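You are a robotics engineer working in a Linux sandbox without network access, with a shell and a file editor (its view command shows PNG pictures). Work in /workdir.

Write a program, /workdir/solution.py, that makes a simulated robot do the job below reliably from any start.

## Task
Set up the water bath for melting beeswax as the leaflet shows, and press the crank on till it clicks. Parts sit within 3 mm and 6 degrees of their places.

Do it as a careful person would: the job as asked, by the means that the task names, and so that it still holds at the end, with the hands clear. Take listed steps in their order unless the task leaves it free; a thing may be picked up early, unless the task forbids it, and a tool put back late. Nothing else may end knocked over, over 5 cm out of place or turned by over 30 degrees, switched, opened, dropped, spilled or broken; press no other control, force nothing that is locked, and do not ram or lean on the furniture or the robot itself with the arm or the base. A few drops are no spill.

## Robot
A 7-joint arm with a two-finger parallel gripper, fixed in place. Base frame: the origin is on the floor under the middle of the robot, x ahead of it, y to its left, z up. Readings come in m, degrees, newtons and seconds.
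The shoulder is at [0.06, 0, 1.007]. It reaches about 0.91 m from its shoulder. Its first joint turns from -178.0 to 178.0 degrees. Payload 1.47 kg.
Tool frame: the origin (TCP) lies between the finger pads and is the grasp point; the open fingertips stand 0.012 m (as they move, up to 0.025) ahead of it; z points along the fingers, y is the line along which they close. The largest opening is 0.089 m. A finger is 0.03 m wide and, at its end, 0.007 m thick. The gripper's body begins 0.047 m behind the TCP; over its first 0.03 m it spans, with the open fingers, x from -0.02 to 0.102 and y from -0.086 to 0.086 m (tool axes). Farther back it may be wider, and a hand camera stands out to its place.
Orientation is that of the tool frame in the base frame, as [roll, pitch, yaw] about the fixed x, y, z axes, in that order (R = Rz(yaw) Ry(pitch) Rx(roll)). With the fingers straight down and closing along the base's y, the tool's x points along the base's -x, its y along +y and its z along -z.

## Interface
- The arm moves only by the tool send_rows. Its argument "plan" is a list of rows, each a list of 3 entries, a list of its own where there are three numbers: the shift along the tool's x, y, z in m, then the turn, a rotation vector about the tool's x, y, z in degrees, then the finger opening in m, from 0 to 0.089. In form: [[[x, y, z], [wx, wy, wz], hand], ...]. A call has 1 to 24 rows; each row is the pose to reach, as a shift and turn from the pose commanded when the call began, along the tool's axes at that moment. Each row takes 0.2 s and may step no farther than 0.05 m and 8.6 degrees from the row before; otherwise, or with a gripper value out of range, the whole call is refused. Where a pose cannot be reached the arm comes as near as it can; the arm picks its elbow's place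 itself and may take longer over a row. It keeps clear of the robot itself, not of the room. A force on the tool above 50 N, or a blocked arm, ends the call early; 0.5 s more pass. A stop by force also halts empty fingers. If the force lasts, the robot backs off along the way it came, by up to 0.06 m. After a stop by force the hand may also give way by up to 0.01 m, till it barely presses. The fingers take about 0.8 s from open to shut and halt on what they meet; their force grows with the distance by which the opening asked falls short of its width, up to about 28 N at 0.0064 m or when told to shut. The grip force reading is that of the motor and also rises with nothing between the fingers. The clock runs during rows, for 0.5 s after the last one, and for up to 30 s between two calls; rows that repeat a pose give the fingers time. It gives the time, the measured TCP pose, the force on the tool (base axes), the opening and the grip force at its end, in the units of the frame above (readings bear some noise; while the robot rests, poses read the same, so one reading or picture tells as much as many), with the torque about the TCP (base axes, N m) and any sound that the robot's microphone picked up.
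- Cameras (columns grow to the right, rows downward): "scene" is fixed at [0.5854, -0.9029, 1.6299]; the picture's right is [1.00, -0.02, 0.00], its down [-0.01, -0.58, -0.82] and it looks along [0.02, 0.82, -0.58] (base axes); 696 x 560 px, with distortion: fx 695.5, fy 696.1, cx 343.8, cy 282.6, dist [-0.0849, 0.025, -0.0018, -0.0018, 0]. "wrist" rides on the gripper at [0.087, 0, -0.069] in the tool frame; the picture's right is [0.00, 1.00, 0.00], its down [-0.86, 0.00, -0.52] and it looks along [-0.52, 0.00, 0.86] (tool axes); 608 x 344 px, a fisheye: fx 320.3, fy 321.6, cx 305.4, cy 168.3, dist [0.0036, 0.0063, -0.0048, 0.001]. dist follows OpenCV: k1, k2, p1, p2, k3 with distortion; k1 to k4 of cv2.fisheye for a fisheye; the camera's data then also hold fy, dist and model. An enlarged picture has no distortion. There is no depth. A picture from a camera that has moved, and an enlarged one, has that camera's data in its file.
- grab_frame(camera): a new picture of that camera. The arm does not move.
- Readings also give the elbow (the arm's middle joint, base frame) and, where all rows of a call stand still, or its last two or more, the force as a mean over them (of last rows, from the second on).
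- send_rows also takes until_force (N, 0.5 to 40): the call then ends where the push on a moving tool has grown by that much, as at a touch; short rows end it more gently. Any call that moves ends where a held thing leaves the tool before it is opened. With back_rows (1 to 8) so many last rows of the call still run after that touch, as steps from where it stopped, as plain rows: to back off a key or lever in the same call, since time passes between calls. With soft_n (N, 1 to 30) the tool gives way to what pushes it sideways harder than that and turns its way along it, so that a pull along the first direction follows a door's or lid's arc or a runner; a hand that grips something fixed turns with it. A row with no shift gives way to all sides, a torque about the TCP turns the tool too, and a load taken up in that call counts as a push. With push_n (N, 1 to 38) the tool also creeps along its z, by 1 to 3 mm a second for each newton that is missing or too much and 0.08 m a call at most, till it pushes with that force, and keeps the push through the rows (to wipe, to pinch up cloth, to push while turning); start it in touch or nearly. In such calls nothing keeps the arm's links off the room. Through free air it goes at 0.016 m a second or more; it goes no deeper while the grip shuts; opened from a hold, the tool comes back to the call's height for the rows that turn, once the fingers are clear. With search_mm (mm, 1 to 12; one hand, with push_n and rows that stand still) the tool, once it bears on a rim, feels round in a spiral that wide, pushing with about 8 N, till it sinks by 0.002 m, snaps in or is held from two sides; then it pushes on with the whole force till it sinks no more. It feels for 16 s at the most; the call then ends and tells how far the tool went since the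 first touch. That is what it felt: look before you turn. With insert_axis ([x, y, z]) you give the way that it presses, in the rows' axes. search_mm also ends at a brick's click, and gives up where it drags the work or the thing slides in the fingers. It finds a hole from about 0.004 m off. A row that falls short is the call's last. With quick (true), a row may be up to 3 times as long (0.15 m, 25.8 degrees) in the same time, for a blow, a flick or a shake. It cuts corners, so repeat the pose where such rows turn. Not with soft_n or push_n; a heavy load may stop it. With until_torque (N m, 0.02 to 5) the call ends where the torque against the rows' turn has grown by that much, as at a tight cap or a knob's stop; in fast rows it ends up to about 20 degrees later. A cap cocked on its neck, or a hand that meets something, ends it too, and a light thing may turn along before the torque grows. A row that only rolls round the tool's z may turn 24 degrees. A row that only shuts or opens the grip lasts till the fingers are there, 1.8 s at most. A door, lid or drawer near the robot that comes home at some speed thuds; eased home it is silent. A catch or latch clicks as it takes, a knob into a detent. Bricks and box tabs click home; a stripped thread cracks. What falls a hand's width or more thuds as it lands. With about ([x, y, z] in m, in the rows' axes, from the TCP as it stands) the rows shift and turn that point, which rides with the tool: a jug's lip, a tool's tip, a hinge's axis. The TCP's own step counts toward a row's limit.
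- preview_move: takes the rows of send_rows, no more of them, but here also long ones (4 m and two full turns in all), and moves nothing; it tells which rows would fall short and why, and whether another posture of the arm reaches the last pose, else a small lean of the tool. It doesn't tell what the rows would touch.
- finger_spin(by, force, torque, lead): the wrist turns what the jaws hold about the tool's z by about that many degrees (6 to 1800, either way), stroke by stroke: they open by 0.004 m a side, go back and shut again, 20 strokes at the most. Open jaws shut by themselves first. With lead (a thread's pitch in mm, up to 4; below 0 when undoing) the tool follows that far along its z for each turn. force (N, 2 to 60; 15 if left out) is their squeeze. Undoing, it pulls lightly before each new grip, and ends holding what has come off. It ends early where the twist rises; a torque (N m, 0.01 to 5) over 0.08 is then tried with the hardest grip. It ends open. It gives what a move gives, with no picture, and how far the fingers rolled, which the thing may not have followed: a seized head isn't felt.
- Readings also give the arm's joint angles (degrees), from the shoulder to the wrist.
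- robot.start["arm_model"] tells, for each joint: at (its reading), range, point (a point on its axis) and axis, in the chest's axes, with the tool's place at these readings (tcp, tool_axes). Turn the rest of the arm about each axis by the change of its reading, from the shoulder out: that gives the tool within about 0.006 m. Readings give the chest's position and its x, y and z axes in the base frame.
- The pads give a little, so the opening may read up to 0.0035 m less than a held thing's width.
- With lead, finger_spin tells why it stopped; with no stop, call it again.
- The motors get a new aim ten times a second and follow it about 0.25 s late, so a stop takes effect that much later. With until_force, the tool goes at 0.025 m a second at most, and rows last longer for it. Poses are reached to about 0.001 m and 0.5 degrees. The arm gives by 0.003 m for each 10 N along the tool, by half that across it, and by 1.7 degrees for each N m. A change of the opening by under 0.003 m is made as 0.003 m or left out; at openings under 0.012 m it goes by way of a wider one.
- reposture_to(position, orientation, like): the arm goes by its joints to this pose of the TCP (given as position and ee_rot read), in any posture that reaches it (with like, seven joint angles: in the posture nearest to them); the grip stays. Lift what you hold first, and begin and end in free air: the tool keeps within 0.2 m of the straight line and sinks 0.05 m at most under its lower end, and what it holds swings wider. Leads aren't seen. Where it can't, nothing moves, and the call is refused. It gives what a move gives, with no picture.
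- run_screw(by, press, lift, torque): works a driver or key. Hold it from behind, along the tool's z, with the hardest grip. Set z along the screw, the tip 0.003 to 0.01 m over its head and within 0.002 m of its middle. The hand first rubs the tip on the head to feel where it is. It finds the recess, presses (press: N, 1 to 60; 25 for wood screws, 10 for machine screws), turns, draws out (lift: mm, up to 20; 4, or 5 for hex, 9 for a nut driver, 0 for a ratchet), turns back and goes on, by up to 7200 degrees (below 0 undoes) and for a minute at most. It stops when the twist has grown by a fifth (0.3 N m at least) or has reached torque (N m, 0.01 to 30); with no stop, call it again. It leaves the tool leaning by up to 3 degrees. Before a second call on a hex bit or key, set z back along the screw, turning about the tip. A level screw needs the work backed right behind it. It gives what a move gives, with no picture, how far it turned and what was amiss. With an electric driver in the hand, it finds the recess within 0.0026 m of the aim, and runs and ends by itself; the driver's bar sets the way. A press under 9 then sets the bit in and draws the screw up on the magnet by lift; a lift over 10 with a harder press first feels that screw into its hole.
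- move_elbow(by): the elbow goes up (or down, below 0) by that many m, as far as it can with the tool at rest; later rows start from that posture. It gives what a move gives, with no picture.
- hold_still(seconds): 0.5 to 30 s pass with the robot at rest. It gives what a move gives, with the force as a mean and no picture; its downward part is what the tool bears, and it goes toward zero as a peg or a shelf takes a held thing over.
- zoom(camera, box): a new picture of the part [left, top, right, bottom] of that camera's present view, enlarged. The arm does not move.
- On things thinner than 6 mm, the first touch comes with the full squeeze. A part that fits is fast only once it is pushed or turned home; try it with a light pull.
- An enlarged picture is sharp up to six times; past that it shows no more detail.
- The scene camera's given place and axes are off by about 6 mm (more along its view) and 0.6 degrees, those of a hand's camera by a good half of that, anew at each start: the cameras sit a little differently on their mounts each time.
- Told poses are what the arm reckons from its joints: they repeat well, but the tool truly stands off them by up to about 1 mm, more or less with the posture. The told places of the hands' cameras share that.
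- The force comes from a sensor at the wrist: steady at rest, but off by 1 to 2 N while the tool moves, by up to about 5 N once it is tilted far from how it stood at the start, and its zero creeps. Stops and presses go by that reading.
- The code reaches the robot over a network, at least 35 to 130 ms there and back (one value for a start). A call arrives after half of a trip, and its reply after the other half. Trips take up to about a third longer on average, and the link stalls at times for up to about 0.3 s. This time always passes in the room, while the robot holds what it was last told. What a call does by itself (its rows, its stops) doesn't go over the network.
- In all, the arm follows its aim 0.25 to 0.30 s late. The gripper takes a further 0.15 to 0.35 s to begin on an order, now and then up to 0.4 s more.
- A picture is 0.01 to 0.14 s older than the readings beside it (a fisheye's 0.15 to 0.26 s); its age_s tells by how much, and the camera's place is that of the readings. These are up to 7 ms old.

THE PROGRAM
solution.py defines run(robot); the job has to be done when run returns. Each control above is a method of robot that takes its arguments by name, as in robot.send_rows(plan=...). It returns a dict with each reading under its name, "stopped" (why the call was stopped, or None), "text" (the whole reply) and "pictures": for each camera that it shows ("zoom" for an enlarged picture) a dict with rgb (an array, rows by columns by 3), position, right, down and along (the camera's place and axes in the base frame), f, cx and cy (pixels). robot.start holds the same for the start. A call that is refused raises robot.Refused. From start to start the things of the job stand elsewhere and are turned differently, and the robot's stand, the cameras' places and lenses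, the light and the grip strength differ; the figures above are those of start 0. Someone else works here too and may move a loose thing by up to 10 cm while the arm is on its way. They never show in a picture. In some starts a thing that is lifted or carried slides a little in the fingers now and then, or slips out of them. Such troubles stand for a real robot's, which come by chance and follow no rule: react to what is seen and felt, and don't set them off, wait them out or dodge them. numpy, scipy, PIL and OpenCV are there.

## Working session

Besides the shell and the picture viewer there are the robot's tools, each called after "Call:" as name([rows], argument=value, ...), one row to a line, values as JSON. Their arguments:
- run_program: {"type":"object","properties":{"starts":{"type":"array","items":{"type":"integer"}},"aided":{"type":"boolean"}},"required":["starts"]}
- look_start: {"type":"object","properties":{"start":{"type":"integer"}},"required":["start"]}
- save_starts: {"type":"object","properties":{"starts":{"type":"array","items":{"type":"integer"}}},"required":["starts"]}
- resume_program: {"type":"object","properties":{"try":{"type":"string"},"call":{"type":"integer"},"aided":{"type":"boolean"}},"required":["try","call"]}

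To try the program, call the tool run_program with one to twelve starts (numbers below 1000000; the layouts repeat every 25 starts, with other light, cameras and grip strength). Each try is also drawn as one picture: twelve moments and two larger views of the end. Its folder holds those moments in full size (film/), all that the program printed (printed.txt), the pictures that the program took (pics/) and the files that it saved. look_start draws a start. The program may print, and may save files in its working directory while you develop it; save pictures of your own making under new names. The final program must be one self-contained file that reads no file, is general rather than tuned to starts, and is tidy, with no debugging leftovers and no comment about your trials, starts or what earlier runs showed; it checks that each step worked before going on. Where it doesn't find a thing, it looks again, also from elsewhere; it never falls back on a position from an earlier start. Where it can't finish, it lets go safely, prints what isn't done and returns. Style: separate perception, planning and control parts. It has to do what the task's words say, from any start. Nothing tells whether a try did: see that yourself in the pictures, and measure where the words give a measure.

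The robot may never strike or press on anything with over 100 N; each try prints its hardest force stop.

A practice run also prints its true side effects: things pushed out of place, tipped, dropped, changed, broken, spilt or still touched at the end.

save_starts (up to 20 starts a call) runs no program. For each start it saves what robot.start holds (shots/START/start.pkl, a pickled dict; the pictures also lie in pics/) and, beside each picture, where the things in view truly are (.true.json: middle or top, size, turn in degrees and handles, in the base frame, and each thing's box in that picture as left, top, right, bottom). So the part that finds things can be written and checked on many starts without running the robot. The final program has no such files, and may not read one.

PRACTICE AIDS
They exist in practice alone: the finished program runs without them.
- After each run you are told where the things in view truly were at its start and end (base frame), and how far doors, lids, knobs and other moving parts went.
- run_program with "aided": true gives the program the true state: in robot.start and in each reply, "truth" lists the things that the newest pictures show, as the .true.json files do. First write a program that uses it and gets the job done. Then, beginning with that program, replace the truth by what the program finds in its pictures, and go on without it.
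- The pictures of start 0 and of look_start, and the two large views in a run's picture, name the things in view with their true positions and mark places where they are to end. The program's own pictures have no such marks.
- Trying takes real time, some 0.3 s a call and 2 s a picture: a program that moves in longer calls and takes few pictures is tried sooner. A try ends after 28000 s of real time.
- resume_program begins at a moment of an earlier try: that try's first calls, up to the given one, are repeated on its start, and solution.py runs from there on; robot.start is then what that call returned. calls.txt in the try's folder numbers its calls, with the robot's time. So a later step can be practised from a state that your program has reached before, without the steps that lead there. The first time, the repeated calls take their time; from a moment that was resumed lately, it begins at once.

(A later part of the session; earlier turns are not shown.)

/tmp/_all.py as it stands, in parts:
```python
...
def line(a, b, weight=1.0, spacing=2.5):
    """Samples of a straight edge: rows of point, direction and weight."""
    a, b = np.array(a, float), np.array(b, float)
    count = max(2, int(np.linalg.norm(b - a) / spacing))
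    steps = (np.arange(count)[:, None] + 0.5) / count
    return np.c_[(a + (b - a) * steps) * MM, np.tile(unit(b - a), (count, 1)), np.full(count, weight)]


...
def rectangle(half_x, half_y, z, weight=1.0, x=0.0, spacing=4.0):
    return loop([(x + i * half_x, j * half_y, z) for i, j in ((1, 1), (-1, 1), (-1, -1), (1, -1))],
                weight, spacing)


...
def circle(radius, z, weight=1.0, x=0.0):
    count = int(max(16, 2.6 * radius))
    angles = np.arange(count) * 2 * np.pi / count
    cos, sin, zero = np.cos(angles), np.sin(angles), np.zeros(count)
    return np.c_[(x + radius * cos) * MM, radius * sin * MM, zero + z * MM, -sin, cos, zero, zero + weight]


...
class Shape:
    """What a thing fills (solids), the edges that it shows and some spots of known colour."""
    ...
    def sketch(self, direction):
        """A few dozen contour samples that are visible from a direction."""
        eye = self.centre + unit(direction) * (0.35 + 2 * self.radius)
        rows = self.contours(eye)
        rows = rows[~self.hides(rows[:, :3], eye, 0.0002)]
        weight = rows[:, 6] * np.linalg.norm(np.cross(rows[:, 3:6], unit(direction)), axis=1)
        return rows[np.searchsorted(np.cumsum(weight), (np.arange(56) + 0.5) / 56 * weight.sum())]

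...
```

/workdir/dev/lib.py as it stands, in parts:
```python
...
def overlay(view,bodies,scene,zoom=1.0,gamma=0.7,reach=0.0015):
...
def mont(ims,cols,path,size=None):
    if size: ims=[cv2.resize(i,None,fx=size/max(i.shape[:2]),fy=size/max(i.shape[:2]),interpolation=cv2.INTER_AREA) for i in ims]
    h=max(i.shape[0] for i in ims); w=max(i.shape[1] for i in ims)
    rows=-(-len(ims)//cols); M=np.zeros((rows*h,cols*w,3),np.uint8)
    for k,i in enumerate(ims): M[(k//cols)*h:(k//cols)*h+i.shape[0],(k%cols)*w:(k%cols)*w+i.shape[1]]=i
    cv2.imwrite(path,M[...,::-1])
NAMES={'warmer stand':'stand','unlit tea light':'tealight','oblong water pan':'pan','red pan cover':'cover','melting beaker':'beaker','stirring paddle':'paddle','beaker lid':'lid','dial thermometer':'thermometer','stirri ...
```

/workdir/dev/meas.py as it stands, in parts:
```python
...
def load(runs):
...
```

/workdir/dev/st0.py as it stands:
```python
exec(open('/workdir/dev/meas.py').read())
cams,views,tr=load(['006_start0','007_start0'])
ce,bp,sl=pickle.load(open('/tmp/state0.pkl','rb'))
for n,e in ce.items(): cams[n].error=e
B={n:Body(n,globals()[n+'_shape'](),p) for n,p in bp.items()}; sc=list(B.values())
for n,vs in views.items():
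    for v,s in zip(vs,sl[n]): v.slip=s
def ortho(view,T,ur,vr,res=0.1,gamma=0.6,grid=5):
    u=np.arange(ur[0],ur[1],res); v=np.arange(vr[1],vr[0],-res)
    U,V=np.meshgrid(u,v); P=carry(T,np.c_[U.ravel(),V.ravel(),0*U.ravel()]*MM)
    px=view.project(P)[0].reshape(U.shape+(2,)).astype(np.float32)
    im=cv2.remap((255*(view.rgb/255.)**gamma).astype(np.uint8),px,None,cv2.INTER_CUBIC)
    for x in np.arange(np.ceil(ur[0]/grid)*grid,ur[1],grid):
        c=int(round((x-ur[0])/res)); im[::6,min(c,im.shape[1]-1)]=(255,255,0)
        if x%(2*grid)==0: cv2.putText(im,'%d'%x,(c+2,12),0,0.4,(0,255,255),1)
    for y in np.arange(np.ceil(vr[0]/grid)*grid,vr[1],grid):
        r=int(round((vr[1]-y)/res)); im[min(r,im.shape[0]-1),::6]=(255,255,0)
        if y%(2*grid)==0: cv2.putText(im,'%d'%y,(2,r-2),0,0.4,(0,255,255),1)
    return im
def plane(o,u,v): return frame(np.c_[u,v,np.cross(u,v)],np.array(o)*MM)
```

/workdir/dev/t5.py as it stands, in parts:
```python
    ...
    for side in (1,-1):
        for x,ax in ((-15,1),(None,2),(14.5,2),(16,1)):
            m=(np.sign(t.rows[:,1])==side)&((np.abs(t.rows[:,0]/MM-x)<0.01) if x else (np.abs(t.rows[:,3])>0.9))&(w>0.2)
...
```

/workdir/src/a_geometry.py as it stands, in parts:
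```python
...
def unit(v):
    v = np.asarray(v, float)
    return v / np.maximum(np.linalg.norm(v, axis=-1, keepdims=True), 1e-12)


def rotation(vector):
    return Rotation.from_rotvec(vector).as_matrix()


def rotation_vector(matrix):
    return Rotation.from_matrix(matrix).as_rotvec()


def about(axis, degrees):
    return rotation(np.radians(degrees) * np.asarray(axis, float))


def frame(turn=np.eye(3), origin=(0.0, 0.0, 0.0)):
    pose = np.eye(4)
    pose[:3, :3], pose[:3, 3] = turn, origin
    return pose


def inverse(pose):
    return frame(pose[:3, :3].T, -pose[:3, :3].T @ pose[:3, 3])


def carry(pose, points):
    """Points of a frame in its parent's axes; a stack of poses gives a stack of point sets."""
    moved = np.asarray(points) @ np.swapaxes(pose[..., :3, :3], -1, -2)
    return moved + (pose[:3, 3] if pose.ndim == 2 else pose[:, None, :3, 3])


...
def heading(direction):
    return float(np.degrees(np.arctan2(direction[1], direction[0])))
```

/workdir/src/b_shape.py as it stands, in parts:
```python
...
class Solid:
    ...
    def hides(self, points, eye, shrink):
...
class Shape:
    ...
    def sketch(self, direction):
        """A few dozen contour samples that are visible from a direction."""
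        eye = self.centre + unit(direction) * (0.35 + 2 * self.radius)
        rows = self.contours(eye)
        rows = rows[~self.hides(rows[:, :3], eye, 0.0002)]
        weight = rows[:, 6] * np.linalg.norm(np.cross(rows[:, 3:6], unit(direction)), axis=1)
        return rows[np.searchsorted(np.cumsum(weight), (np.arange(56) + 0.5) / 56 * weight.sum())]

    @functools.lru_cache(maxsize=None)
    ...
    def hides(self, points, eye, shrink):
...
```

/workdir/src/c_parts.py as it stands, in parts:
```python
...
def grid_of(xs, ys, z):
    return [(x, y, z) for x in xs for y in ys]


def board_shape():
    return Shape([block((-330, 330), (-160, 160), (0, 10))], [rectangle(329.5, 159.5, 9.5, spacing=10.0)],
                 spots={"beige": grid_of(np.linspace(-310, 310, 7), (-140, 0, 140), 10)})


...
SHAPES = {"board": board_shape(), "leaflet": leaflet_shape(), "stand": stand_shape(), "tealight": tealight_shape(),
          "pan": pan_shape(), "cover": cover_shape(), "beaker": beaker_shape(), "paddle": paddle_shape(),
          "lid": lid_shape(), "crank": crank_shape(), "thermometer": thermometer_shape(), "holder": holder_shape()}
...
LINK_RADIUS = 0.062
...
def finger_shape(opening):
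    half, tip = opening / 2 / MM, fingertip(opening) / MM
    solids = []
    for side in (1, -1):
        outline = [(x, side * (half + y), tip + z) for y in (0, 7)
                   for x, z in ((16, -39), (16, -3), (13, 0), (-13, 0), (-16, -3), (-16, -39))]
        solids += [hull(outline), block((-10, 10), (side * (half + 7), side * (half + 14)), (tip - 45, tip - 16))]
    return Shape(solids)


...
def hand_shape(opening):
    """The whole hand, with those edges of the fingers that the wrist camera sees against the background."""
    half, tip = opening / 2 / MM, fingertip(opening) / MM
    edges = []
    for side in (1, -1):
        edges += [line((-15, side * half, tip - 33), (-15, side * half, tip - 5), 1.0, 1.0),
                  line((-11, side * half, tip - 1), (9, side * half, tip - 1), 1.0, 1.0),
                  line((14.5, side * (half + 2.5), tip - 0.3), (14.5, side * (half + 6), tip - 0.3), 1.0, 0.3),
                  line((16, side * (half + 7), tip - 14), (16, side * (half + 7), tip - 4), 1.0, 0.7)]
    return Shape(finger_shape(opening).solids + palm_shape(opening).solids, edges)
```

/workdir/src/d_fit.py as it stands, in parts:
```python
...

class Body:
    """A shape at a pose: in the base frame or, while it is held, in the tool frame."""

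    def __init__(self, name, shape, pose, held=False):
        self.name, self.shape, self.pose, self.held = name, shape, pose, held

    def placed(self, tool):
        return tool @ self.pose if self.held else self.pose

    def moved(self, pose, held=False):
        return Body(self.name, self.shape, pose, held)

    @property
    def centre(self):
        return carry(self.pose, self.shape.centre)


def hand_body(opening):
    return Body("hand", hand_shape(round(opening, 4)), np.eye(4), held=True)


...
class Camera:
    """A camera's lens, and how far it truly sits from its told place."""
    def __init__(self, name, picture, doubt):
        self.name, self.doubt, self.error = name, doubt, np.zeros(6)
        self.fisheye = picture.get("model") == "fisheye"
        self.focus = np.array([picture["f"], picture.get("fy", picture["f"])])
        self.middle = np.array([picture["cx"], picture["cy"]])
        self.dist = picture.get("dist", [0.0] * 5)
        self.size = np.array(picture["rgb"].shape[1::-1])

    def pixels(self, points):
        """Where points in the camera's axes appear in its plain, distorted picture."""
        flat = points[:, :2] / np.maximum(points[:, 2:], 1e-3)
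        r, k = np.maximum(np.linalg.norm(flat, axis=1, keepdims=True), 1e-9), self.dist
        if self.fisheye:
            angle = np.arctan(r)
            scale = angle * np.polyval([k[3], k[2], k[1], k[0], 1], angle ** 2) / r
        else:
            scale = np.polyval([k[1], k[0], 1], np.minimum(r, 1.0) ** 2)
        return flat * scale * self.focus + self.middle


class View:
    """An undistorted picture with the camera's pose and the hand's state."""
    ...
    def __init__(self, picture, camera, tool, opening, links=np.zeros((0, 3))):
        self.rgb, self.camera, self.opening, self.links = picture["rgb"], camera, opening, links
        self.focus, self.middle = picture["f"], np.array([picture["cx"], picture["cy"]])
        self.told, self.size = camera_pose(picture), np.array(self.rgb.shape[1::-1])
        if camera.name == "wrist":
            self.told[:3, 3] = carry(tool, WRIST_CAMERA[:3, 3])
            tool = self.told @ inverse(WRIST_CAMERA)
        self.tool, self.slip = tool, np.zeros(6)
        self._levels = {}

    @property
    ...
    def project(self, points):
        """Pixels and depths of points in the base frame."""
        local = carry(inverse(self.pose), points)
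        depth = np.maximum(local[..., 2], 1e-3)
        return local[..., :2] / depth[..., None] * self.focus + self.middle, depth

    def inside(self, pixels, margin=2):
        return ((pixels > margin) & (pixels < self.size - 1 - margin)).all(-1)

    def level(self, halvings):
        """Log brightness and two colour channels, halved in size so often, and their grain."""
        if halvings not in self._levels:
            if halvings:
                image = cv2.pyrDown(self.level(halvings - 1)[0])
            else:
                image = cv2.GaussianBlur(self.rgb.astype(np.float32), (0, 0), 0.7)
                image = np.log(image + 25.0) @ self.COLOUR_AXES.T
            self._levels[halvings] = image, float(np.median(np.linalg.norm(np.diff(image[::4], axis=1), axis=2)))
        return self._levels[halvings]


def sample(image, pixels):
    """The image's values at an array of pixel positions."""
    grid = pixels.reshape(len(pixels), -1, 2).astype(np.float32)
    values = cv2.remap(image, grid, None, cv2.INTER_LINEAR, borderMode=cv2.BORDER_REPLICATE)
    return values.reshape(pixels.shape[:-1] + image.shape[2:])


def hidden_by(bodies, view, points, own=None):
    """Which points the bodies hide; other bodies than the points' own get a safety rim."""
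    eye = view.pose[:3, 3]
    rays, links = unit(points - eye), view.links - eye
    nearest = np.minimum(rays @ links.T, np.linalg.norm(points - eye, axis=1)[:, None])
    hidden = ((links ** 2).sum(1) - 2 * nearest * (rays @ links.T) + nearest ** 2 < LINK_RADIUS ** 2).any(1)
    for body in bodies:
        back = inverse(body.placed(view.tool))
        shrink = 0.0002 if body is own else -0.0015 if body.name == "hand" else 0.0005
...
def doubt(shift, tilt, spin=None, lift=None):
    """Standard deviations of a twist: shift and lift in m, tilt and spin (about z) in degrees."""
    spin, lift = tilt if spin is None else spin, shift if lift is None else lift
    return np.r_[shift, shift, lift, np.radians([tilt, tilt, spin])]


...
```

```bash
cd /workdir && python3 - <<'E'
s=open('src/c_parts.py').read()
old=s[s.index("        edges += [line((-15, side * half"):s.index("    return Shape(finger_shape(opening).solids + palm")]
new='''        pad = side * (half + 0.2)
        edges += [line((-14.5, pad, tip - 33), (-14.5, pad, tip - 5), 1.0, 1.0),
                  line((-11, pad, tip - 0.85), (9, pad, tip - 0.85), 1.0, 1.0),
                  line((14.5, side * (half + 2.5), tip - 0.5), (14.5, side * (half + 6), tip - 0.5), 1.0, 0.3),
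                  line((16, side * (half + 7.05), tip - 14), (16, side * (half + 7.05), tip - 4), 1.0, 0.7)]
'''
open('src/c_parts.py','w').write(s.replace(old,new))
E
python3 dev/t5.py 2>&1 | tail -7; ls shots/0/pics; python3 - <<'E'
exec(open('/workdir/dev/lib.py').read())
import json
ims=[]
for s in range(1,13):
    st=pickle.load(open(f'/workdir/shots/{s}/start.pkl','rb'))
    ims.append(st['pictures']['scene']['rgb'])
    t=json.load(open(glob.glob(f'/workdir/shots/{s}/pics/*scene*.true.json')[0]))
    t=t if isinstance(t,list) else t.get('things',t)
    b=[x for x in t if 'board' in x['name']][0]
    print(s,np.round(st['chest position'],3),np.round(st['pictures']['scene']['position'],2),b['centre'],b['yaw'],[(x['name'],x.get('centre',x.get('top'))) for x in t if x['name'] not in NAMES], np.round(st['position'],2))
mont(ims,4,'/workdir/pics/a.png',480)
E
```

```text
[('stand', [0.0, 0.6, -0.1]), ('tealight', [0.1, -0.2, 0.5]), ('pan', [0.2, -0.3, -0.5]), ('cover', [0.3, 0.2, 0.7]), ('paddle', [-0.1, -0.1, 0.1]), ('lid', [-0.4, -0.3, 0.2]), ('crank', [0.2, -0.2, -0.4]), ('holder', [0.6, 0.4, -0.2]), ('beaker', [0.1, -0.0, -0.3])]
0.0888 [  nan  0.04 -0.04 -0.06   nan -0.12 -0.26  0.18]
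0.0888 [  nan -0.06 -0.05 -0.07   nan -0.26  0.01  0.14]
0.0884 [  nan  0.41  0.02 -0.08   nan -0.25 -0.1  -0.  ]
0.0568 [  nan   nan  0.08 -0.09   nan -0.2   0.04  0.04]
0.0348 [  nan  0.31  0.15 -0.09   nan -0.45  0.15  0.05]
736 1356
000_scene.json
000_scene.png
000_scene.true.json
000_wrist.json
000_wrist.png
000_wrist.true.jsonTraceback (most recent call last):
  File "<stdin>", line 9, in <module>
IndexError: list index out of range
```

View /workdir/pics/a.png

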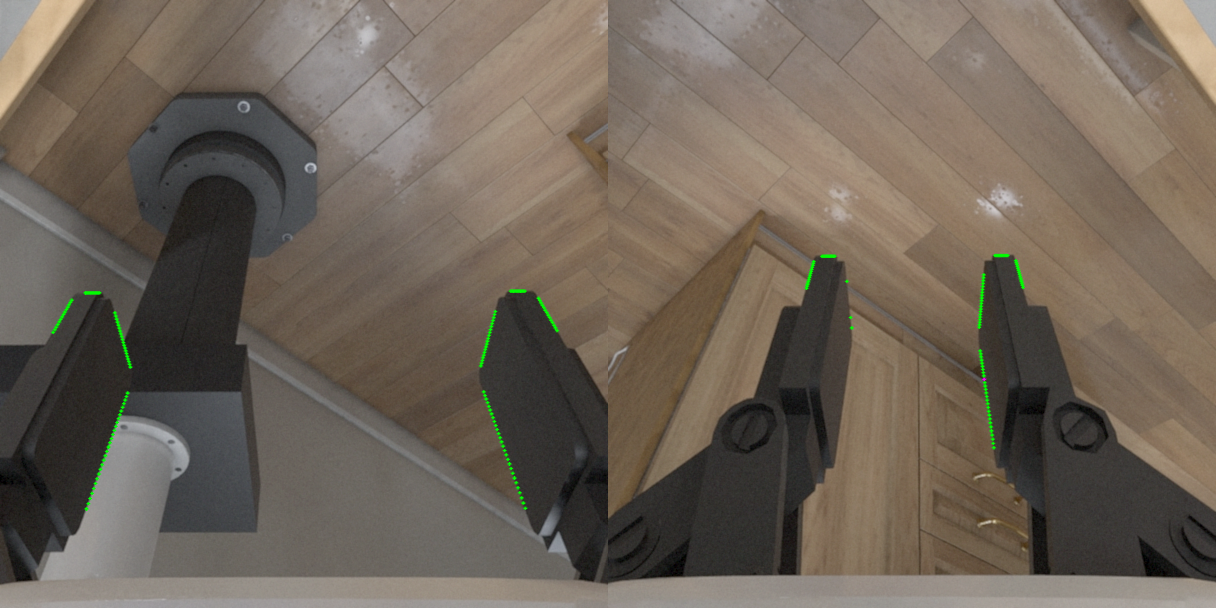

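```bash
cd /workdir && sed -i 's/for y in (0, 7)$/for y in (0.2, 7)/' src/c_parts.py && sed -i 's/((-15,1),/((-14.5,1),/' dev/t5.py && python3 dev/t5.py 2>&1 | tail -7; head -c 700 shots/1/pics/000_scene.true.json; python3 - <<'E'
exec(open('/workdir/dev/lib.py').read())
import json
ims=[]
for s in range(1,13):
    st=pickle.load(open(f'/workdir/shots/{s}/start.pkl','rb'))
    ims.append(st['pictures']['scene']['rgb'])
    t=json.load(open(glob.glob(f'/workdir/shots/{s}/pics/*scene*.true.json')[0]))
    t=t if isinstance(t,list) else t.get('things',t)
    b=[x for x in t if 'board' in x['name']]
    print(s,np.round(st['chest position'],3),np.round(st['pictures']['scene']['position'],2),[(x['centre'],x['yaw']) for x in b],[(x['name'],x.get('centre',x.get('top'))) for x in t if x['name'] not in NAMES], np.round(st['position'],2))
mont(ims,4,'/workdir/pics/a.png',480)
E
```

```text
[('stand', [0.0, 0.6, -0.1]), ('tealight', [0.1, -0.2, 0.5]), ('pan', [0.2, -0.3, -0.5]), ('cover', [0.3, 0.2, 0.7]), ('paddle', [-0.1, -0.1, 0.1]), ('lid', [-0.4, -0.3, 0.2]), ('crank', [0.2, -0.2, -0.4]), ('holder', [0.6, 0.4, -0.2]), ('beaker', [0.1, -0.0, -0.3])]
0.0888 [-0.11  0.04 -0.04 -0.06  0.13 -0.12 -0.26  0.17]
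0.0888 [-0.06 -0.06 -0.05 -0.06  0.04 -0.26  0.01  0.14]
0.0884 [-0.13  0.41  0.02 -0.08  0.16 -0.23 -0.1  -0.01]
0.0568 [-0.1   0.14  0.08 -0.09  0.06 -0.2   0.04  0.04]
0.0348 [-0.11  0.31  0.15 -0.09  0.07 -0.34  0.15  0.05]
736 1356
{"time_s": 0.0, "things": [{"name": "warmer stand", "centre": [0.722, 0.213, 0.778], "size": [0.176, 0.116, 0.055], "yaw": -45.0, "tilt": 0, "foot_top_z": [0.75, 0.805], "box": [361, 254, 448, 344]}, {"name": "unlit tea light", "centre": [0.563, 0.153, 0.758], "size": [0.038, 0.038, 0.016], "yaw": -45.0, "tilt": 0, "foot_top_z": [0.75, 0.766], "box": [304, 281, 324, 300]}, {"name": "oblong water pan", "centre": [0.566, 0.335, 0.778], "size": [0.156, 0.096, 0.055], "yaw": 59.0, "tilt": 0, "foot_top_z": [0.75, 0.805], "box": [322, 206, 409, 269]}, {"name": "red pan cover", "centre": [0.872, 0.042, 0.766], "size": [0.162, 0.102, 0.032], "yaw": 23.0, "tilt": 0, "foot_top_z": [0.75, 0.782], "box"1 [ 0.    -0.     1.007] [ 1.03 -0.45  1.43] [] [] [0.33 0.38 1.05]
2 [0.    0.    1.007] [0.18 0.11 1.5 ] [] [] [ 0.17 -0.43  1.06]
3 [0.    0.    1.007] [ 0.6  -0.59  1.59] [] [] [0.24 0.34 1.04]
4 [0.    0.    1.007] [ 0.06 -0.85  1.57] [] [] [ 0.18 -0.35  1.1 ]
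5 [-0.     0.     1.007] [ 0.05 -0.77  1.59] [([0.461, -0.31, 0.745], -90.0)] [] [ 0.46 -0.12  1.03]
6 [ 0.    -0.     1.007] [ 0.91 -0.38  1.62] [] [] [0.41 0.34 1.07]
7 [-0.    -0.     1.007] [-0.12 -0.89  1.38] [([0.461, -0.31, 0.745], -90.0)] [] [ 0.22 -0.41  1.1 ]
8 [-0.     0.     1.007] [ 0.14 -1.11  1.39] [] [] [ 0.11 -0.42  1.04]
9 [ 0.    -0.     1.007] [ 0.87 -0.36  1.55] [([0.643, 0.223, 0.745], -46.0)] [] [0.39 0.17 1.01]
10 [ 0.    -0.     1.007] [ 0.83 -0.54  1.44] [] [] [0.18 0.43 1.11]
11 [-0.    -0.     1.007] [ 1.06 -0.02  1.44] [([0.41, 0.461, 0.745], 0.0)] [] [0.19 0.43 1.09]
12 [-0.    -0.     1.007] [ 0.87 -0.35  1.53] [([0.651, 0.213, 0.745], -45.0)] [] [0.36 0.15 1.08]
```

View /workdir/pics/a.png

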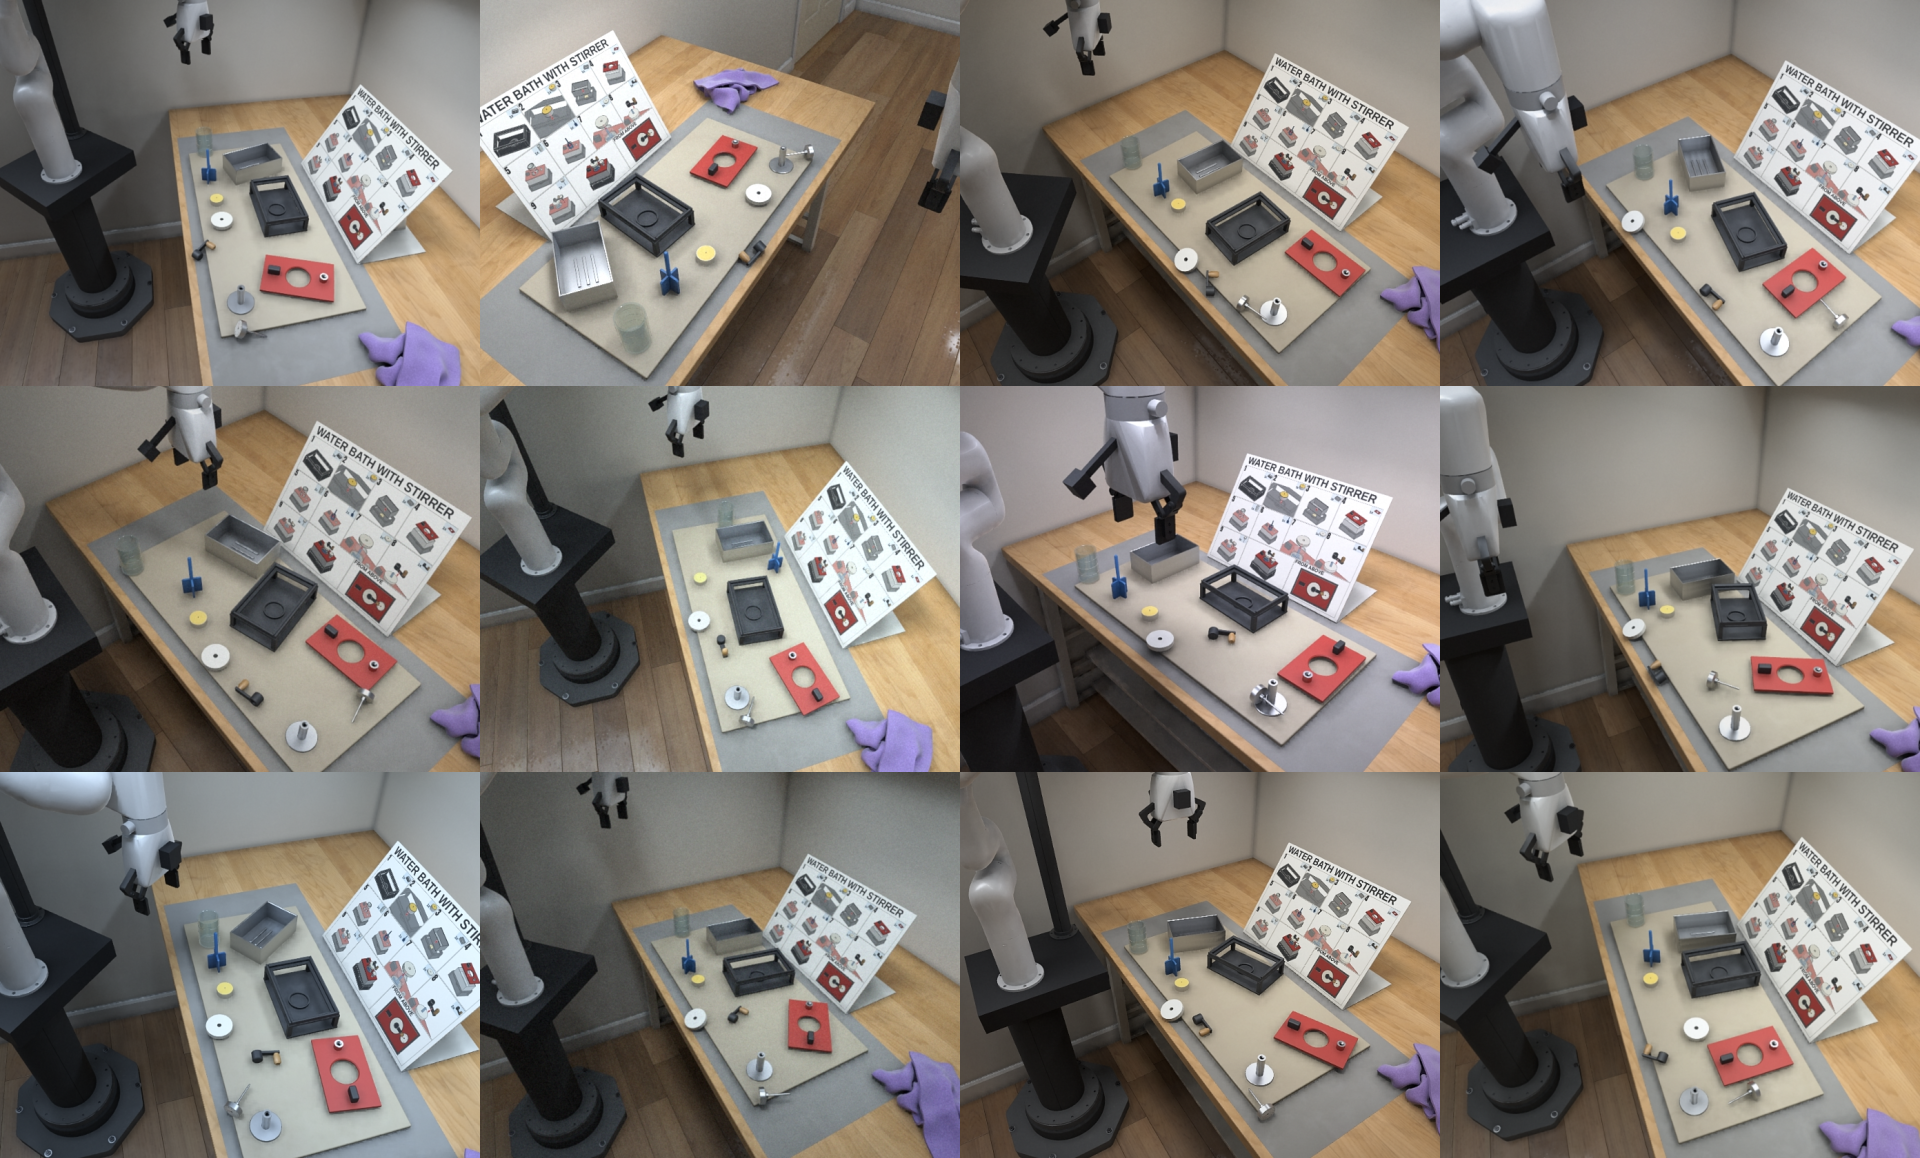

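```bash
cd /workdir && python3 - <<'E'
exec(open('/workdir/dev/lib.py').read())
import json
st=pickle.load(open(f'/workdir/shots/0/start.pkl','rb'))
m=st['arm_model']
for k in m: print(k,np.round(m[k],4).tolist() if not isinstance(m[k],str) else m[k])
print(st.keys())
for s in range(13):
    st=pickle.load(open(f'/workdir/shots/{s}/start.pkl','rb'))
    t=json.load(open(f'/workdir/shots/{s}/pics/000_scene.true.json'))['things']
    print(s,st['joint angles'],np.round(st['position'],2),[(x['name'][-7:],x.get('centre'),x.get('yaw')) for x in t if x['name'] in ('beige prep board','water bath leaflet')])
E
```

```text
at [-86.43, -48.38, 51.21, 112.8, 36.27, 100.04, 140.41]
range [[-175.0, 175.0], [-116.0, 118.0], [-175.0, 175.0], [-3.0, 181.0], [-175.0, 175.0], [-95.0, 178.0], [-175.0, 175.0]]
point [[0.06, 0.0, 0.0], [0.06, 0.0, 0.0], [0.0463, 0.2186, 0.1946], [0.0886, 0.1994, 0.2192], [0.3694, 0.0268, 0.3404], [0.3694, 0.0268, 0.3404], [0.4279, -0.0216, 0.2434]]
axis [[0.0, 0.0, 1.0], [0.9981, 0.0623, 0.0], [-0.0466, 0.7461, 0.6642], [0.593, 0.5557, -0.5827], [0.7591, -0.6272, 0.1744], [0.637, 0.7709, -0.0001], [-0.0001, -0.0001, -1.0]]Traceback (most recent call last):
  File "<stdin>", line 5, in <module>
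    return _wrapfunc(a, 'round', decimals=decimals, out=out)
    return _wrapit(obj, method, *args, **kwds)
    result = getattr(arr, method)(*args, **kwds)
numpy._core._exceptions._UFuncOutputCastingError: Cannot cast ufunc 'multiply' output from dtype('float64') to dtype('bool') with casting rule 'same_kind'
```

```bash
cd /workdir && python3 - <<'E'
exec(open('/workdir/dev/lib.py').read())
import json
st=pickle.load(open(f'/workdir/shots/0/start.pkl','rb'))
m=st['arm_model']
for k in list(m)[4:]: print(k,m[k])
print(st.keys())
for s in range(13):
    st=pickle.load(open(f'/workdir/shots/{s}/start.pkl','rb'))
    t=json.load(open(f'/workdir/shots/{s}/pics/000_scene.true.json'))['things']
    print(s,st['joint angles'],np.round(st['position'],2),[(x['name'][-7:],x.get('centre'),x.get('yaw')) for x in t if x['name'] in ('beige prep board','water bath leaflet')])
E
```

```text
slides [False, False, False, False, False, False, False]
tcp [0.4279, -0.0216, 0.0936]
tool_axes [[-1.0, -0.0004, 0.0001], [-0.0004, 1.0, -0.0001], [-0.0001, -0.0001, -1.0]]
dict_keys(['stopped', 'text', 't', 'position', 'ee_rot', 'ft_force', 'moment', 'gripper_width', 'gripper_force', 'joint angles', 'elbow', 'chest position', 'chest axes', 'pictures', 'arm_model'])
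0 [-86.4, -48.4, 51.2, 112.8, 36.3, 100.0, 140.4] [ 0.43 -0.02  1.1 ] [('p board', [0.616, 0.177, 0.745], -45.0)]
1 [53.5, -2.0, 1.3, 105.1, 0.0, 76.8, -125.2] [0.33 0.38 1.05] []
2 [-75.9, -6.0, 0.1, 107.7, 0.1, 78.3, 104.2] [ 0.17 -0.43  1.06] []
3 [59.6, -17.1, 1.9, 122.0, 0.5, 75.2, -118.8] [0.24 0.34 1.04] []
4 [-68.9, -21.6, -2.1, 116.2, -0.8, 85.4, 109.1] [ 0.18 -0.35  1.1 ] []
5 [-41.6, -13.9, 22.7, 119.2, 5.5, 73.7, 159.0] [ 0.46 -0.12  1.03] [('p board', [0.461, -0.31, 0.745], -90.0), ('leaflet', [0.751, -0.31, 0.873], -90.0)]
6 [42.9, 2.0, 1.5, 98.0, 0.0, 80.0, -135.4] [0.41 0.34 1.07] []
7 [-66.0, -7.7, -1.7, 104.0, -0.3, 83.6, 112.3] [ 0.22 -0.41  1.1 ] [('p board', [0.461, -0.31, 0.745], -90.0)]
8 [-82.4, -9.9, -0.6, 115.1, -0.1, 74.8, 97.0] [ 0.11 -0.42  1.04] []
9 [65.9, -25.0, -33.5, 129.5, -14.2, 72.3, -140.7] [0.39 0.17 1.01] [('p board', [0.643, 0.223, 0.745], -46.0)]
10 [73.3, -6.2, 1.4, 101.0, 0.2, 85.1, -105.4] [0.18 0.43 1.11] []
11 [72.4, -5.3, 0.5, 102.2, 0.0, 83.1, -107.2] [0.19 0.43 1.09] [('p board', [0.41, 0.461, 0.745], 0.0)]
12 [69.0, -33.8, -31.3, 123.2, -16.9, 86.8, -136.9] [0.36 0.15 1.08] [('p board', [0.651, 0.213, 0.745], -45.0)]
```

```bash
cd /workdir && cat > src/e_scan.py <<'E'
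# ======================================================================
# Perception: searching pictures for a thing whose pose is unknown
# ======================================================================

DIRECTIONS = 8


def ramp(value, low, high):
    return np.clip((value - low) / (high - low), 0, 1)


# How well a pixel fits a colour, from its brightness, redness and yellowness as against the board's.
COLOURS = {
    "red": lambda light, red, yellow: ramp(red, 0.2, 0.45),
    "blue": lambda light, red, yellow: ramp(-yellow, 0.15, 0.35),
    "yellow": lambda light, red, yellow: ramp(yellow, 0.08, 0.2) * ramp(-red, -0.25, -0.15),
    "white": lambda light, red, yellow: ramp(light, -0.25, 0.0) * ramp(-yellow, 0.02, 0.06),
    "dark": lambda light, red, yellow: ramp(-light, 0.25, 0.5) * ramp(-abs(red + 0.03), -0.2, -0.1),
    "wood": lambda light, red, yellow: ramp(red, 0.04, 0.12) * ramp(yellow, 0.0, 0.08),
    "plain": lambda light, red, yellow: ramp(-yellow, -0.06, 0.05) * ramp(yellow, -0.35, -0.22) * ramp(-red, -0.2, -0.1),
}


class Survey:
    """A view made ready for rating many poses at once; what is known already is blanked out."""

    def __init__(self, view, known):
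        self.view, self.eye = view, view.pose[:3, 3]
        self.projection = (np.array([[view.focus, 0, view.middle[0]], [0, view.focus, view.middle[1]], [0, 0, 1]])
                           @ inverse(view.pose)[:3]).astype(np.float32)
        self.free = np.ones(view.rgb.shape[:2], np.uint8)
        for body in [*known, hand_body(view.opening)]:
            for solid in body.shape.solids:
                pixels, depth = view.project(carry(body.placed(view.tool), solid.corners))
                if (depth > 0.02).sum() > 2:
                    outline = cv2.convexHull(pixels[depth > 0.02].clip(-9999, 9999).astype(np.int32))
                    cv2.fillConvexPoly(self.free, outline, 0)
        for pixel, depth in zip(*view.project(view.links)):
            cv2.circle(self.free, tuple(pixel.astype(int).tolist()), int(LINK_RADIUS * view.focus / depth), 0, -1)
        self.free = cv2.erode(self.free, np.ones((5, 5), np.uint8), borderValue=0)
        self._edges, self._colours = {}, {}

    def edges(self, halvings):
        """For each direction, how strong an edge runs that way near each cell of a coarser grid."""
        if halvings not in self._edges:
            maps = self.view.oriented_edges() * self.free
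            for _ in range(halvings):
                maps = maps[:, :maps.shape[1] // 2 * 2, :maps.shape[2] // 2 * 2]
                maps = np.maximum(maps[:, ::2], maps[:, 1::2])
                maps = np.maximum(maps[:, :, ::2], maps[:, :, 1::2])
            maps = np.stack([cv2.blur(cv2.dilate(m.astype(np.float32), None), (3, 3)) for m in maps])
            self._edges[halvings] = (maps - 0.5 * np.roll(maps, DIRECTIONS // 2, 0)).clip(0, None) / 255
        return self._edges[halvings]

    def colour(self, name):
        if name not in self._colours:
            channels = np.moveaxis(self.view.level(1)[0] - self.view.camera.beige, -1, 0)
            self._colours[name] = cv2.blur(cv2.dilate(COLOURS[name](*channels).astype(np.float32), None), (3, 3))
        return self._colours[name]

    def _cells(self, image_points):
        column, row = (image_points[..., :2] / np.maximum(image_points[..., 2:], 1e-3) + 0.5).T
        column, row = column.T.clip(0, self.view.size[0] - 1), row.T.clip(0, self.view.size[1] - 1)
        return row.astype(np.int32), column.astype(np.int32)

    def colour_evidence(self, shape, poses):
        """For each pose, the summed fit of the colour spots and how many of them are in sight."""
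        matrices = self.projection @ poses
        fit, count = np.zeros((2, len(poses)))
        for name, spots in shape.spots.items():
            row, column = self._cells(carry(matrices, spots.astype(np.float32)))
            free = self.free[row, column]
            fit += (self.colour(name)[row >> 1, column >> 1] * free).sum(1)
            count += free.sum(1)
        return fit, count

    def edge_evidence(self, shape, poses, tolerance, stride):
        """For each pose, the summed edge strength under the contour points and how many of them are in sight."""
        fit, count = np.zeros((2, len(poses)))
        matrices = self.projection @ poses
        centres = carry(matrices, shape.centre[None].astype(np.float32))[:, 0]
        depth = np.maximum(centres[:, 2], 1e-3)
        near = self.view.inside(centres[:, :2] / depth[:, None], -shape.radius * self.view.focus / depth[:, None])
        near &= depth > 0.05
        if not near.any():
            return fit, count
        poses, matrices = poses[near], matrices[near]
        halvings = int(np.clip(np.rint(np.log2(tolerance * self.view.focus / np.median(depth[near]) / 1.5)), 0, 5))
        towards = np.einsum("nij,ni->nj", poses[:, :3, :3], self.eye - poses[:, :3, 3]) - shape.centre
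        codes, which = np.unique(np.rint(unit(towards) * 4 + 4).astype(int) @ [81, 9, 1], return_inverse=True)
        sketches = np.stack([shape.sketch((code // 81 - 4, code // 9 % 9 - 4, code % 9 - 4)) for code in codes])
        rows = sketches[:, ::stride, :6].astype(np.float32)[which]
        points, along = carry(matrices, rows[..., :3]), rows[..., 3:] @ np.swapaxes(matrices[..., :3], 1, 2)
        tangent = along[..., :2] * points[..., 2:] - points[..., :2] * along[..., 2:]
        direction = np.rint(np.arctan2(tangent[..., 1], tangent[..., 0]) * (DIRECTIONS / np.pi)).astype(np.int32)
        row, column = self._cells(points)
        maps, free = self.edges(halvings), self.free[row, column]
        strength = maps[direction % DIRECTIONS, np.minimum(row >> halvings, maps.shape[1] - 1),
                        np.minimum(column >> halvings, maps.shape[2] - 1)]
        fit[near], count[near] = (strength * free).sum(1) * stride, free.sum(1) * stride
        return fit, count


def colour_rating(shape, poses, surveys):
    if not shape.spots:
        return np.ones(len(poses))
    fit, count = np.sum([survey.colour_evidence(shape, poses) for survey in surveys], 0)
    return fit / (count + 0.5)


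def rate_poses(shape, poses, surveys, tolerance, stride=1):
    """How well each pose fits the pictures, from 0 to 1."""
    ratings = np.zeros(len(poses))
    for first in range(0, len(poses), 20000):
        batch = poses[first:first + 20000].astype(np.float32)
        colour = colour_rating(shape, batch, surveys)
        likely = np.flatnonzero(colour > 0.2)
        if len(likely):
            fit, count = np.sum([s.edge_evidence(shape, batch[likely], tolerance, stride) for s in surveys], 0)
            ratings[first + likely] = fit / (count + 30) * (0.5 + 0.5 * colour[likely])
    return ratings


def distinct(shape, poses, ratings, count, apart):
    """The best poses whose middles, or whose tops, lie apart from one another."""
    marks = carry(poses, np.array([shape.centre, shape.centre + Z * shape.radius / 2]))
    chosen, ratings = [], ratings.copy()
    while len(chosen) < count and ratings.max() > 0:
        chosen.append(ratings.argmax())
        ratings[np.linalg.norm(marks - marks[chosen[-1]], axis=2).max(1) < apart] = 0
    return poses[chosen]


def polish(shape, pose, surveys, spread, tolerances):
    """Random local search from a coarse pose; returns the best pose and its rating."""
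    random, seeds = np.random.default_rng(0), pose[None]
    for tolerance in tolerances:
        poses = seeds[random.integers(len(seeds), size=400)]
        twists = random.normal(size=(400, 6)) * spread * tolerance / tolerances[0]
        twists[0] = 0
        middles = carry(poses, shape.centre[None])[:, 0] + twists[:, :3]
        poses[:, :3, :3] = rotation(twists[:, 3:]) @ poses[:, :3, :3]
        poses[:, :3, 3] = middles - poses[:, :3, :3] @ shape.centre
        ratings = rate_poses(shape, poses, surveys, tolerance)
        seeds = poses[np.argsort(-ratings)[:6]]
    return seeds[0], ratings.max()


def scan(shape, turns, places, surveys, step, spread, count=8):
    """The likeliest poses, best first, of a shape that lies in one of the turns on one of the places."""
    poses = np.tile(np.eye(4, dtype=np.float32), (len(turns), len(places), 1, 1))
    for batch, turn in zip(poses, turns):
        rise = -(shape.corners @ turn[2]).min()
        batch[:, :3, :3], batch[:, :3, 3] = turn, places - turn @ shape.centre * [1, 1, 0] + Z * rise
    poses = poses.reshape(-1, 4, 4)
    poses = poses[np.argsort(-rate_poses(shape, poses, surveys, step, 3))[:max(500, len(poses) // 30)]]
    poses = distinct(shape, poses, rate_poses(shape, poses, surveys, 0.8 * step), count, 2 * step)
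    tolerances = step * np.array([0.8, 0.6, 0.45, 0.3, 0.22])
    found = [polish(shape, frame(rotation(rotation_vector(pose[:3, :3])), pose[:3, 3]), surveys, spread, tolerances)
             for pose in poses]
    return sorted(found, key=lambda item: -item[1])
E
python3 - <<'E'
s=open('/workdir/src/d_fit.py').read()
s=s.replace('''        return self._levels[halvings]

''','''        return self._levels[halvings]

    def oriented_edges(self):
        """For each of the directions, how strong (0 to 255) an edge runs that way through each pixel."""
        if self._oriented is None:
            image, grain = self.level(0)
            image = cv2.GaussianBlur(image, (0, 0), 0.8)
            dx, dy = (cv2.Sobel(image, cv2.CV_32F, *order, scale=0.25) for order in ((1, 0), (0, 1)))
            cosine, sine = (dy * dy - dx * dx).sum(2), -2 * (dx * dy).sum(2)
            slope = np.sqrt(np.hypot(cosine, sine))
            sharp = (slope - cv2.blur(slope, (9, 9))).clip(0, None)
            strength = 255 * sharp ** 2 / (sharp ** 2 + (0.8 * grain + 0.008) ** 2)
            angle, steps = np.arctan2(sine, cosine), np.arange(DIRECTIONS, dtype=np.float32)[:, None, None]
            likeness = np.cos(angle - steps * np.float32(2 * np.pi / DIRECTIONS)).clip(0, None)
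            self._oriented = (strength * likeness ** 2).astype(np.uint8)
        return self._oriented

''')
s=s.replace("        self._levels = {}\n","        self._levels, self._oriented = {}, None\n")
s=s.replace('''        self.name, self.doubt, self.error = name, doubt, np.zeros(6)
''','''        self.name, self.doubt, self.error, self.beige = name, doubt, np.zeros(6), None
''')
s=s.replace('''        return flat * scale * self.focus + self.middle
''','''        return flat * scale * self.focus + self.middle
''')
s=s.replace('''class Body:''','''DIRECTIONS = 8


class Body:''')
open('/workdir/src/d_fit.py','w').write(s)
s=open('/workdir/src/e_scan.py').read().replace("DIRECTIONS = 8\n\n\n","")
open('/workdir/src/e_scan.py','w').write(s)
s=open('/workdir/src/c_parts.py').read()
s=s.replace('''[rectangle(329.5, 159.5, 9.5, spacing=10.0)],
                 spots={"beige": grid_of(np.linspace(-310, 310, 7), (-140, 0, 140), 10)})''','''[rectangle(329.5, 159.5, 9.5, spacing=10.0)])''')
open('/workdir/src/c_parts.py','w').write(s)
s=open('/workdir/src/a_geometry.py').read()
s=s.replace("    return moved + (pose[:3, 3] if pose.ndim == 2 else pose[:, None, :3, 3])","    return moved + (pose[:3, 3] if pose.ndim == 2 else pose[:, None, :3, 3])")
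open('/workdir/src/a_geometry.py','w').write(s)
E
cat > dev/t6.py <<'E'
exec(open('/workdir/dev/lib.py').read())
import json
def undist(p):
    K=np.array([[p['f'],0,p['cx']],[0,p['fy'],p['cy']],[0,0,1]]); K2=K.copy(); K2[1,1]=K[0,0]
    q=dict(p); q['rgb']=cv2.undistort(p['rgb'],K,np.array(p['dist']),None,K2); return q
ims=[]
for s in list(range(13))+list(range(25,38)):
    st=pickle.load(open(f'/workdir/shots/{s}/start.pkl','rb'))
    t={NAMES.get(x['name']):x for x in json.load(open(f'/workdir/shots/{s}/pics/000_scene.true.json'))['things']}
    cam=Camera('scene',st['pictures']['scene'],doubt(0.008,0.7))
    tool=frame(Rotation.from_euler('xyz',st['ee_rot'],degrees=True).as_matrix(),st['position'])
    v=View(undist(st['pictures']['scene']),cam,tool,0.089)
    t0=time.time()
    places=np.array([(x,y,0.74) for x in np.arange(0.1,0.9,0.015) for y in np.arange(-0.7,0.7,0.015) if 0.4<np.hypot(x,y)<0.85])
    f=scan(SHAPES['board'],[about(Z,a) for a in range(0,180,4)],places,[Survey(v,[])],0.015,doubt(0.007,0.3,1.5,0.006))
    b=Body('board',SHAPES['board'],f[0][0])
    print(s,'%.1fs'%(time.time()-t0),b.centre,'%.1f'%heading(b.pose[:3,0]),np.round([x[1] for x in f[:4]],2),[round(float(np.linalg.norm(x[0][:3,3]-f[0][0][:3,3])),2) for x in f[1:4]],t.get('board',{}).get('centre'))
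    ims.append(overlay(v,[b],[],0.5))
mont(ims,6,'/workdir/pics/a.png')
E
python3 dev/t6.py
```

```text
Traceback (most recent call last):
  File "/workdir/dev/t6.py", line 15, in <module>
    f=scan(SHAPES['board'],[about(Z,a) for a in range(0,180,4)],places,[Survey(v,[])],0.015,doubt(0.007,0.3,1.5,0.006))
  File "/tmp/_all.py", line 897, in scan
    poses = poses[np.argsort(-rate_poses(shape, poses, surveys, step, 3))[:max(500, len(poses) // 30)]]
                              ~~~~~~~~~~^^^^^^^^^^^^^^^^^^^^^^^^^^^^^^^^
  File "/tmp/_all.py", line 860, in rate_poses
    fit, count = np.sum([s.edge_evidence(shape, batch[likely], tolerance, stride) for s in surveys], 0)
                         ~~~~~~~~~~~~~~~^^^^^^^^^^^^^^^^^^^^^^^^^^^^^^^^^^^^^^^^^
  File "/tmp/_all.py", line 832, in edge_evidence
    sketches = np.stack([shape.sketch((code // 81 - 4, code // 9 % 9 - 4, code % 9 - 4)) for code in codes])
                         ~~~~~~~~~~~~^^^^^^^^^^^^^^^^^^^^^^^^^^^^^^^^^^^^^^^^^^^^^^^^^^^
  File "/tmp/_all.py", line 249, in sketch
    return rows[np.searchsorted(np.cumsum(weight), (np.arange(56) + 0.5) / 56 * weight.sum())]
           ~~~~^^^^^^^^^^^^^^^^^^^^^^^^^^^^^^^^^^^^^^^^^^^^^^^^^^^^^^^^^^^^^^^^^^^^^^^^^^^^^^^
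IndexError: index 0 is out of bounds for axis 0 with size 0
```

```bash
cd /workdir && sed -i 's/rectangle(329.5, 159.5, 9.5, spacing=10.0)/rectangle(330, 160, 9.9, spacing=10.0)/' src/c_parts.py && python3 - <<'E'
s=open('/workdir/src/b_shape.py').read()
s=s.replace('''        rows = rows[~self.hides(rows[:, :3], eye, 0.0002)]
        weight = rows[:, 6] * np.linalg.norm(np.cross(rows[:, 3:6], unit(direction)), axis=1)
''','''        weight = rows[:, 6] * np.linalg.norm(np.cross(rows[:, 3:6], unit(direction)), axis=1)
        weight = np.where(self.hides(rows[:, :3], eye, 0.0002), 1e-9, weight)
''')
open('/workdir/src/b_shape.py','w').write(s)
E
python3 dev/t6.py
```

```text
0 0.5s [0.6081 0.1668 0.7485] 134.4 [0.43 0.43 0.36 0.35] [0.01, 0.03, 0.14] [0.616, 0.177, 0.745]
1 0.4s [0.6795 0.179  0.7351] 135.3 [0.54 0.53 0.41 0.41] [0.0, 0.07, 0.08] None
2 0.3s [ 0.5968 -0.3948  0.7371] 89.6 [0.51 0.51 0.51 0.51] [0.01, 0.01, 0.0] None
3 0.4s [0.6166 0.1199 0.7474] 134.7 [0.51 0.51 0.4  0.39] [0.0, 0.5, 0.12] None
4 0.4s [ 0.5201 -0.4168  0.7424] 90.1 [0.52 0.51 0.5  0.43] [0.01, 0.0, 0.14] None
5 0.4s [ 0.4631 -0.3111  0.7253] 89.5 [0.51 0.51 0.51 0.4 ] [0.0, 0.0, 0.07] [0.461, -0.31, 0.745]
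6 0.4s [0.6868 0.1803 0.74  ] 133.4 [0.51 0.51 0.5  0.4 ] [0.0, 0.0, 0.11] None
7 0.4s [ 0.4649 -0.4337  0.7395] 89.3 [0.45 0.45 0.43 0.42] [0.0, 0.12, 0.12] [0.461, -0.31, 0.745]
8 0.4s [ 0.5708 -0.4162  0.7434] 89.2 [0.41 0.4  0.39 0.39] [0.01, 0.5, 0.49] None
9 0.4s [0.6566 0.2204 0.7469] 133.1 [0.53 0.52 0.5  0.42] [0.0, 0.02, 0.07] [0.643, 0.223, 0.745]
10 0.4s [0.6555 0.222  0.7563] 133.9 [0.46 0.44 0.37 0.36] [0.01, 0.06, 0.53] None
11 0.4s [0.4216 0.475  0.7308] -0.2 [0.44 0.44 0.43 0.43] [0.01, 0.01, 0.01] [0.41, 0.461, 0.745]
12 0.4s [0.6384 0.2157 0.7514] 135.3 [0.52 0.51 0.51 0.4 ] [0.01, 0.0, 0.2] [0.651, 0.213, 0.745]
25 0.4s [0.6137 0.1856 0.7375] 135.3 [0.42 0.41 0.4  0.39] [0.0, 0.01, 0.53] None
26 0.4s [0.6617 0.1733 0.7605] 135.0 [0.57 0.57 0.57 0.57] [0.0, 0.02, 0.01] None
27 0.4s [ 0.626  -0.4166  0.7436] 89.0 [0.45 0.41 0.4  0.38] [0.12, 0.33, 0.49] None
28 0.4s [0.6226 0.1114 0.7411] 135.2 [0.52 0.51 0.41 0.4 ] [0.01, 0.51, 0.5] [0.616, 0.107, 0.745]
29 0.3s [ 0.5045 -0.4031  0.7434] 89.9 [0.5  0.5  0.5  0.42] [0.0, 0.0, 0.18] [0.511, -0.41, 0.745]
30 0.3s [ 0.4747 -0.3016  0.7452] 89.7 [0.45 0.45 0.44 0.38] [0.02, 0.02, 0.11] [0.461, -0.31, 0.745]
31 0.3s [0.6844 0.1698 0.7372] 133.3 [0.51 0.51 0.42 0.4 ] [0.01, 0.01, 0.47] None
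32 0.3s [ 0.4638 -0.2976  0.7377] 89.9 [0.51 0.5  0.5  0.44] [0.0, 0.0, 0.1] None
33 0.3s [ 0.5664 -0.4064  0.7448] 89.7 [0.42 0.42 0.41 0.36] [0.0, 0.01, 0.54] [0.561, -0.41, 0.745]
34 0.4s [0.6272 0.2409 0.7294] 133.8 [0.46 0.42 0.41 0.4 ] [0.2, 0.02, 0.02] [0.643, 0.223, 0.745]
35 0.4s [0.6631 0.231  0.7317] 135.1 [0.49 0.49 0.49 0.36] [0.0, 0.0, 0.1] [0.651, 0.213, 0.745]
36 0.4s [0.5287 0.4026 0.7252] 0.4 [0.39 0.39 0.38 0.38] [0.12, 0.12, 0.05] [0.41, 0.461, 0.745]
37 0.4s [0.6594 0.2155 0.744 ] 134.2 [0.48 0.48 0.39 0.38] [0.0, 0.2, 0.08] [0.651, 0.213, 0.745]
```

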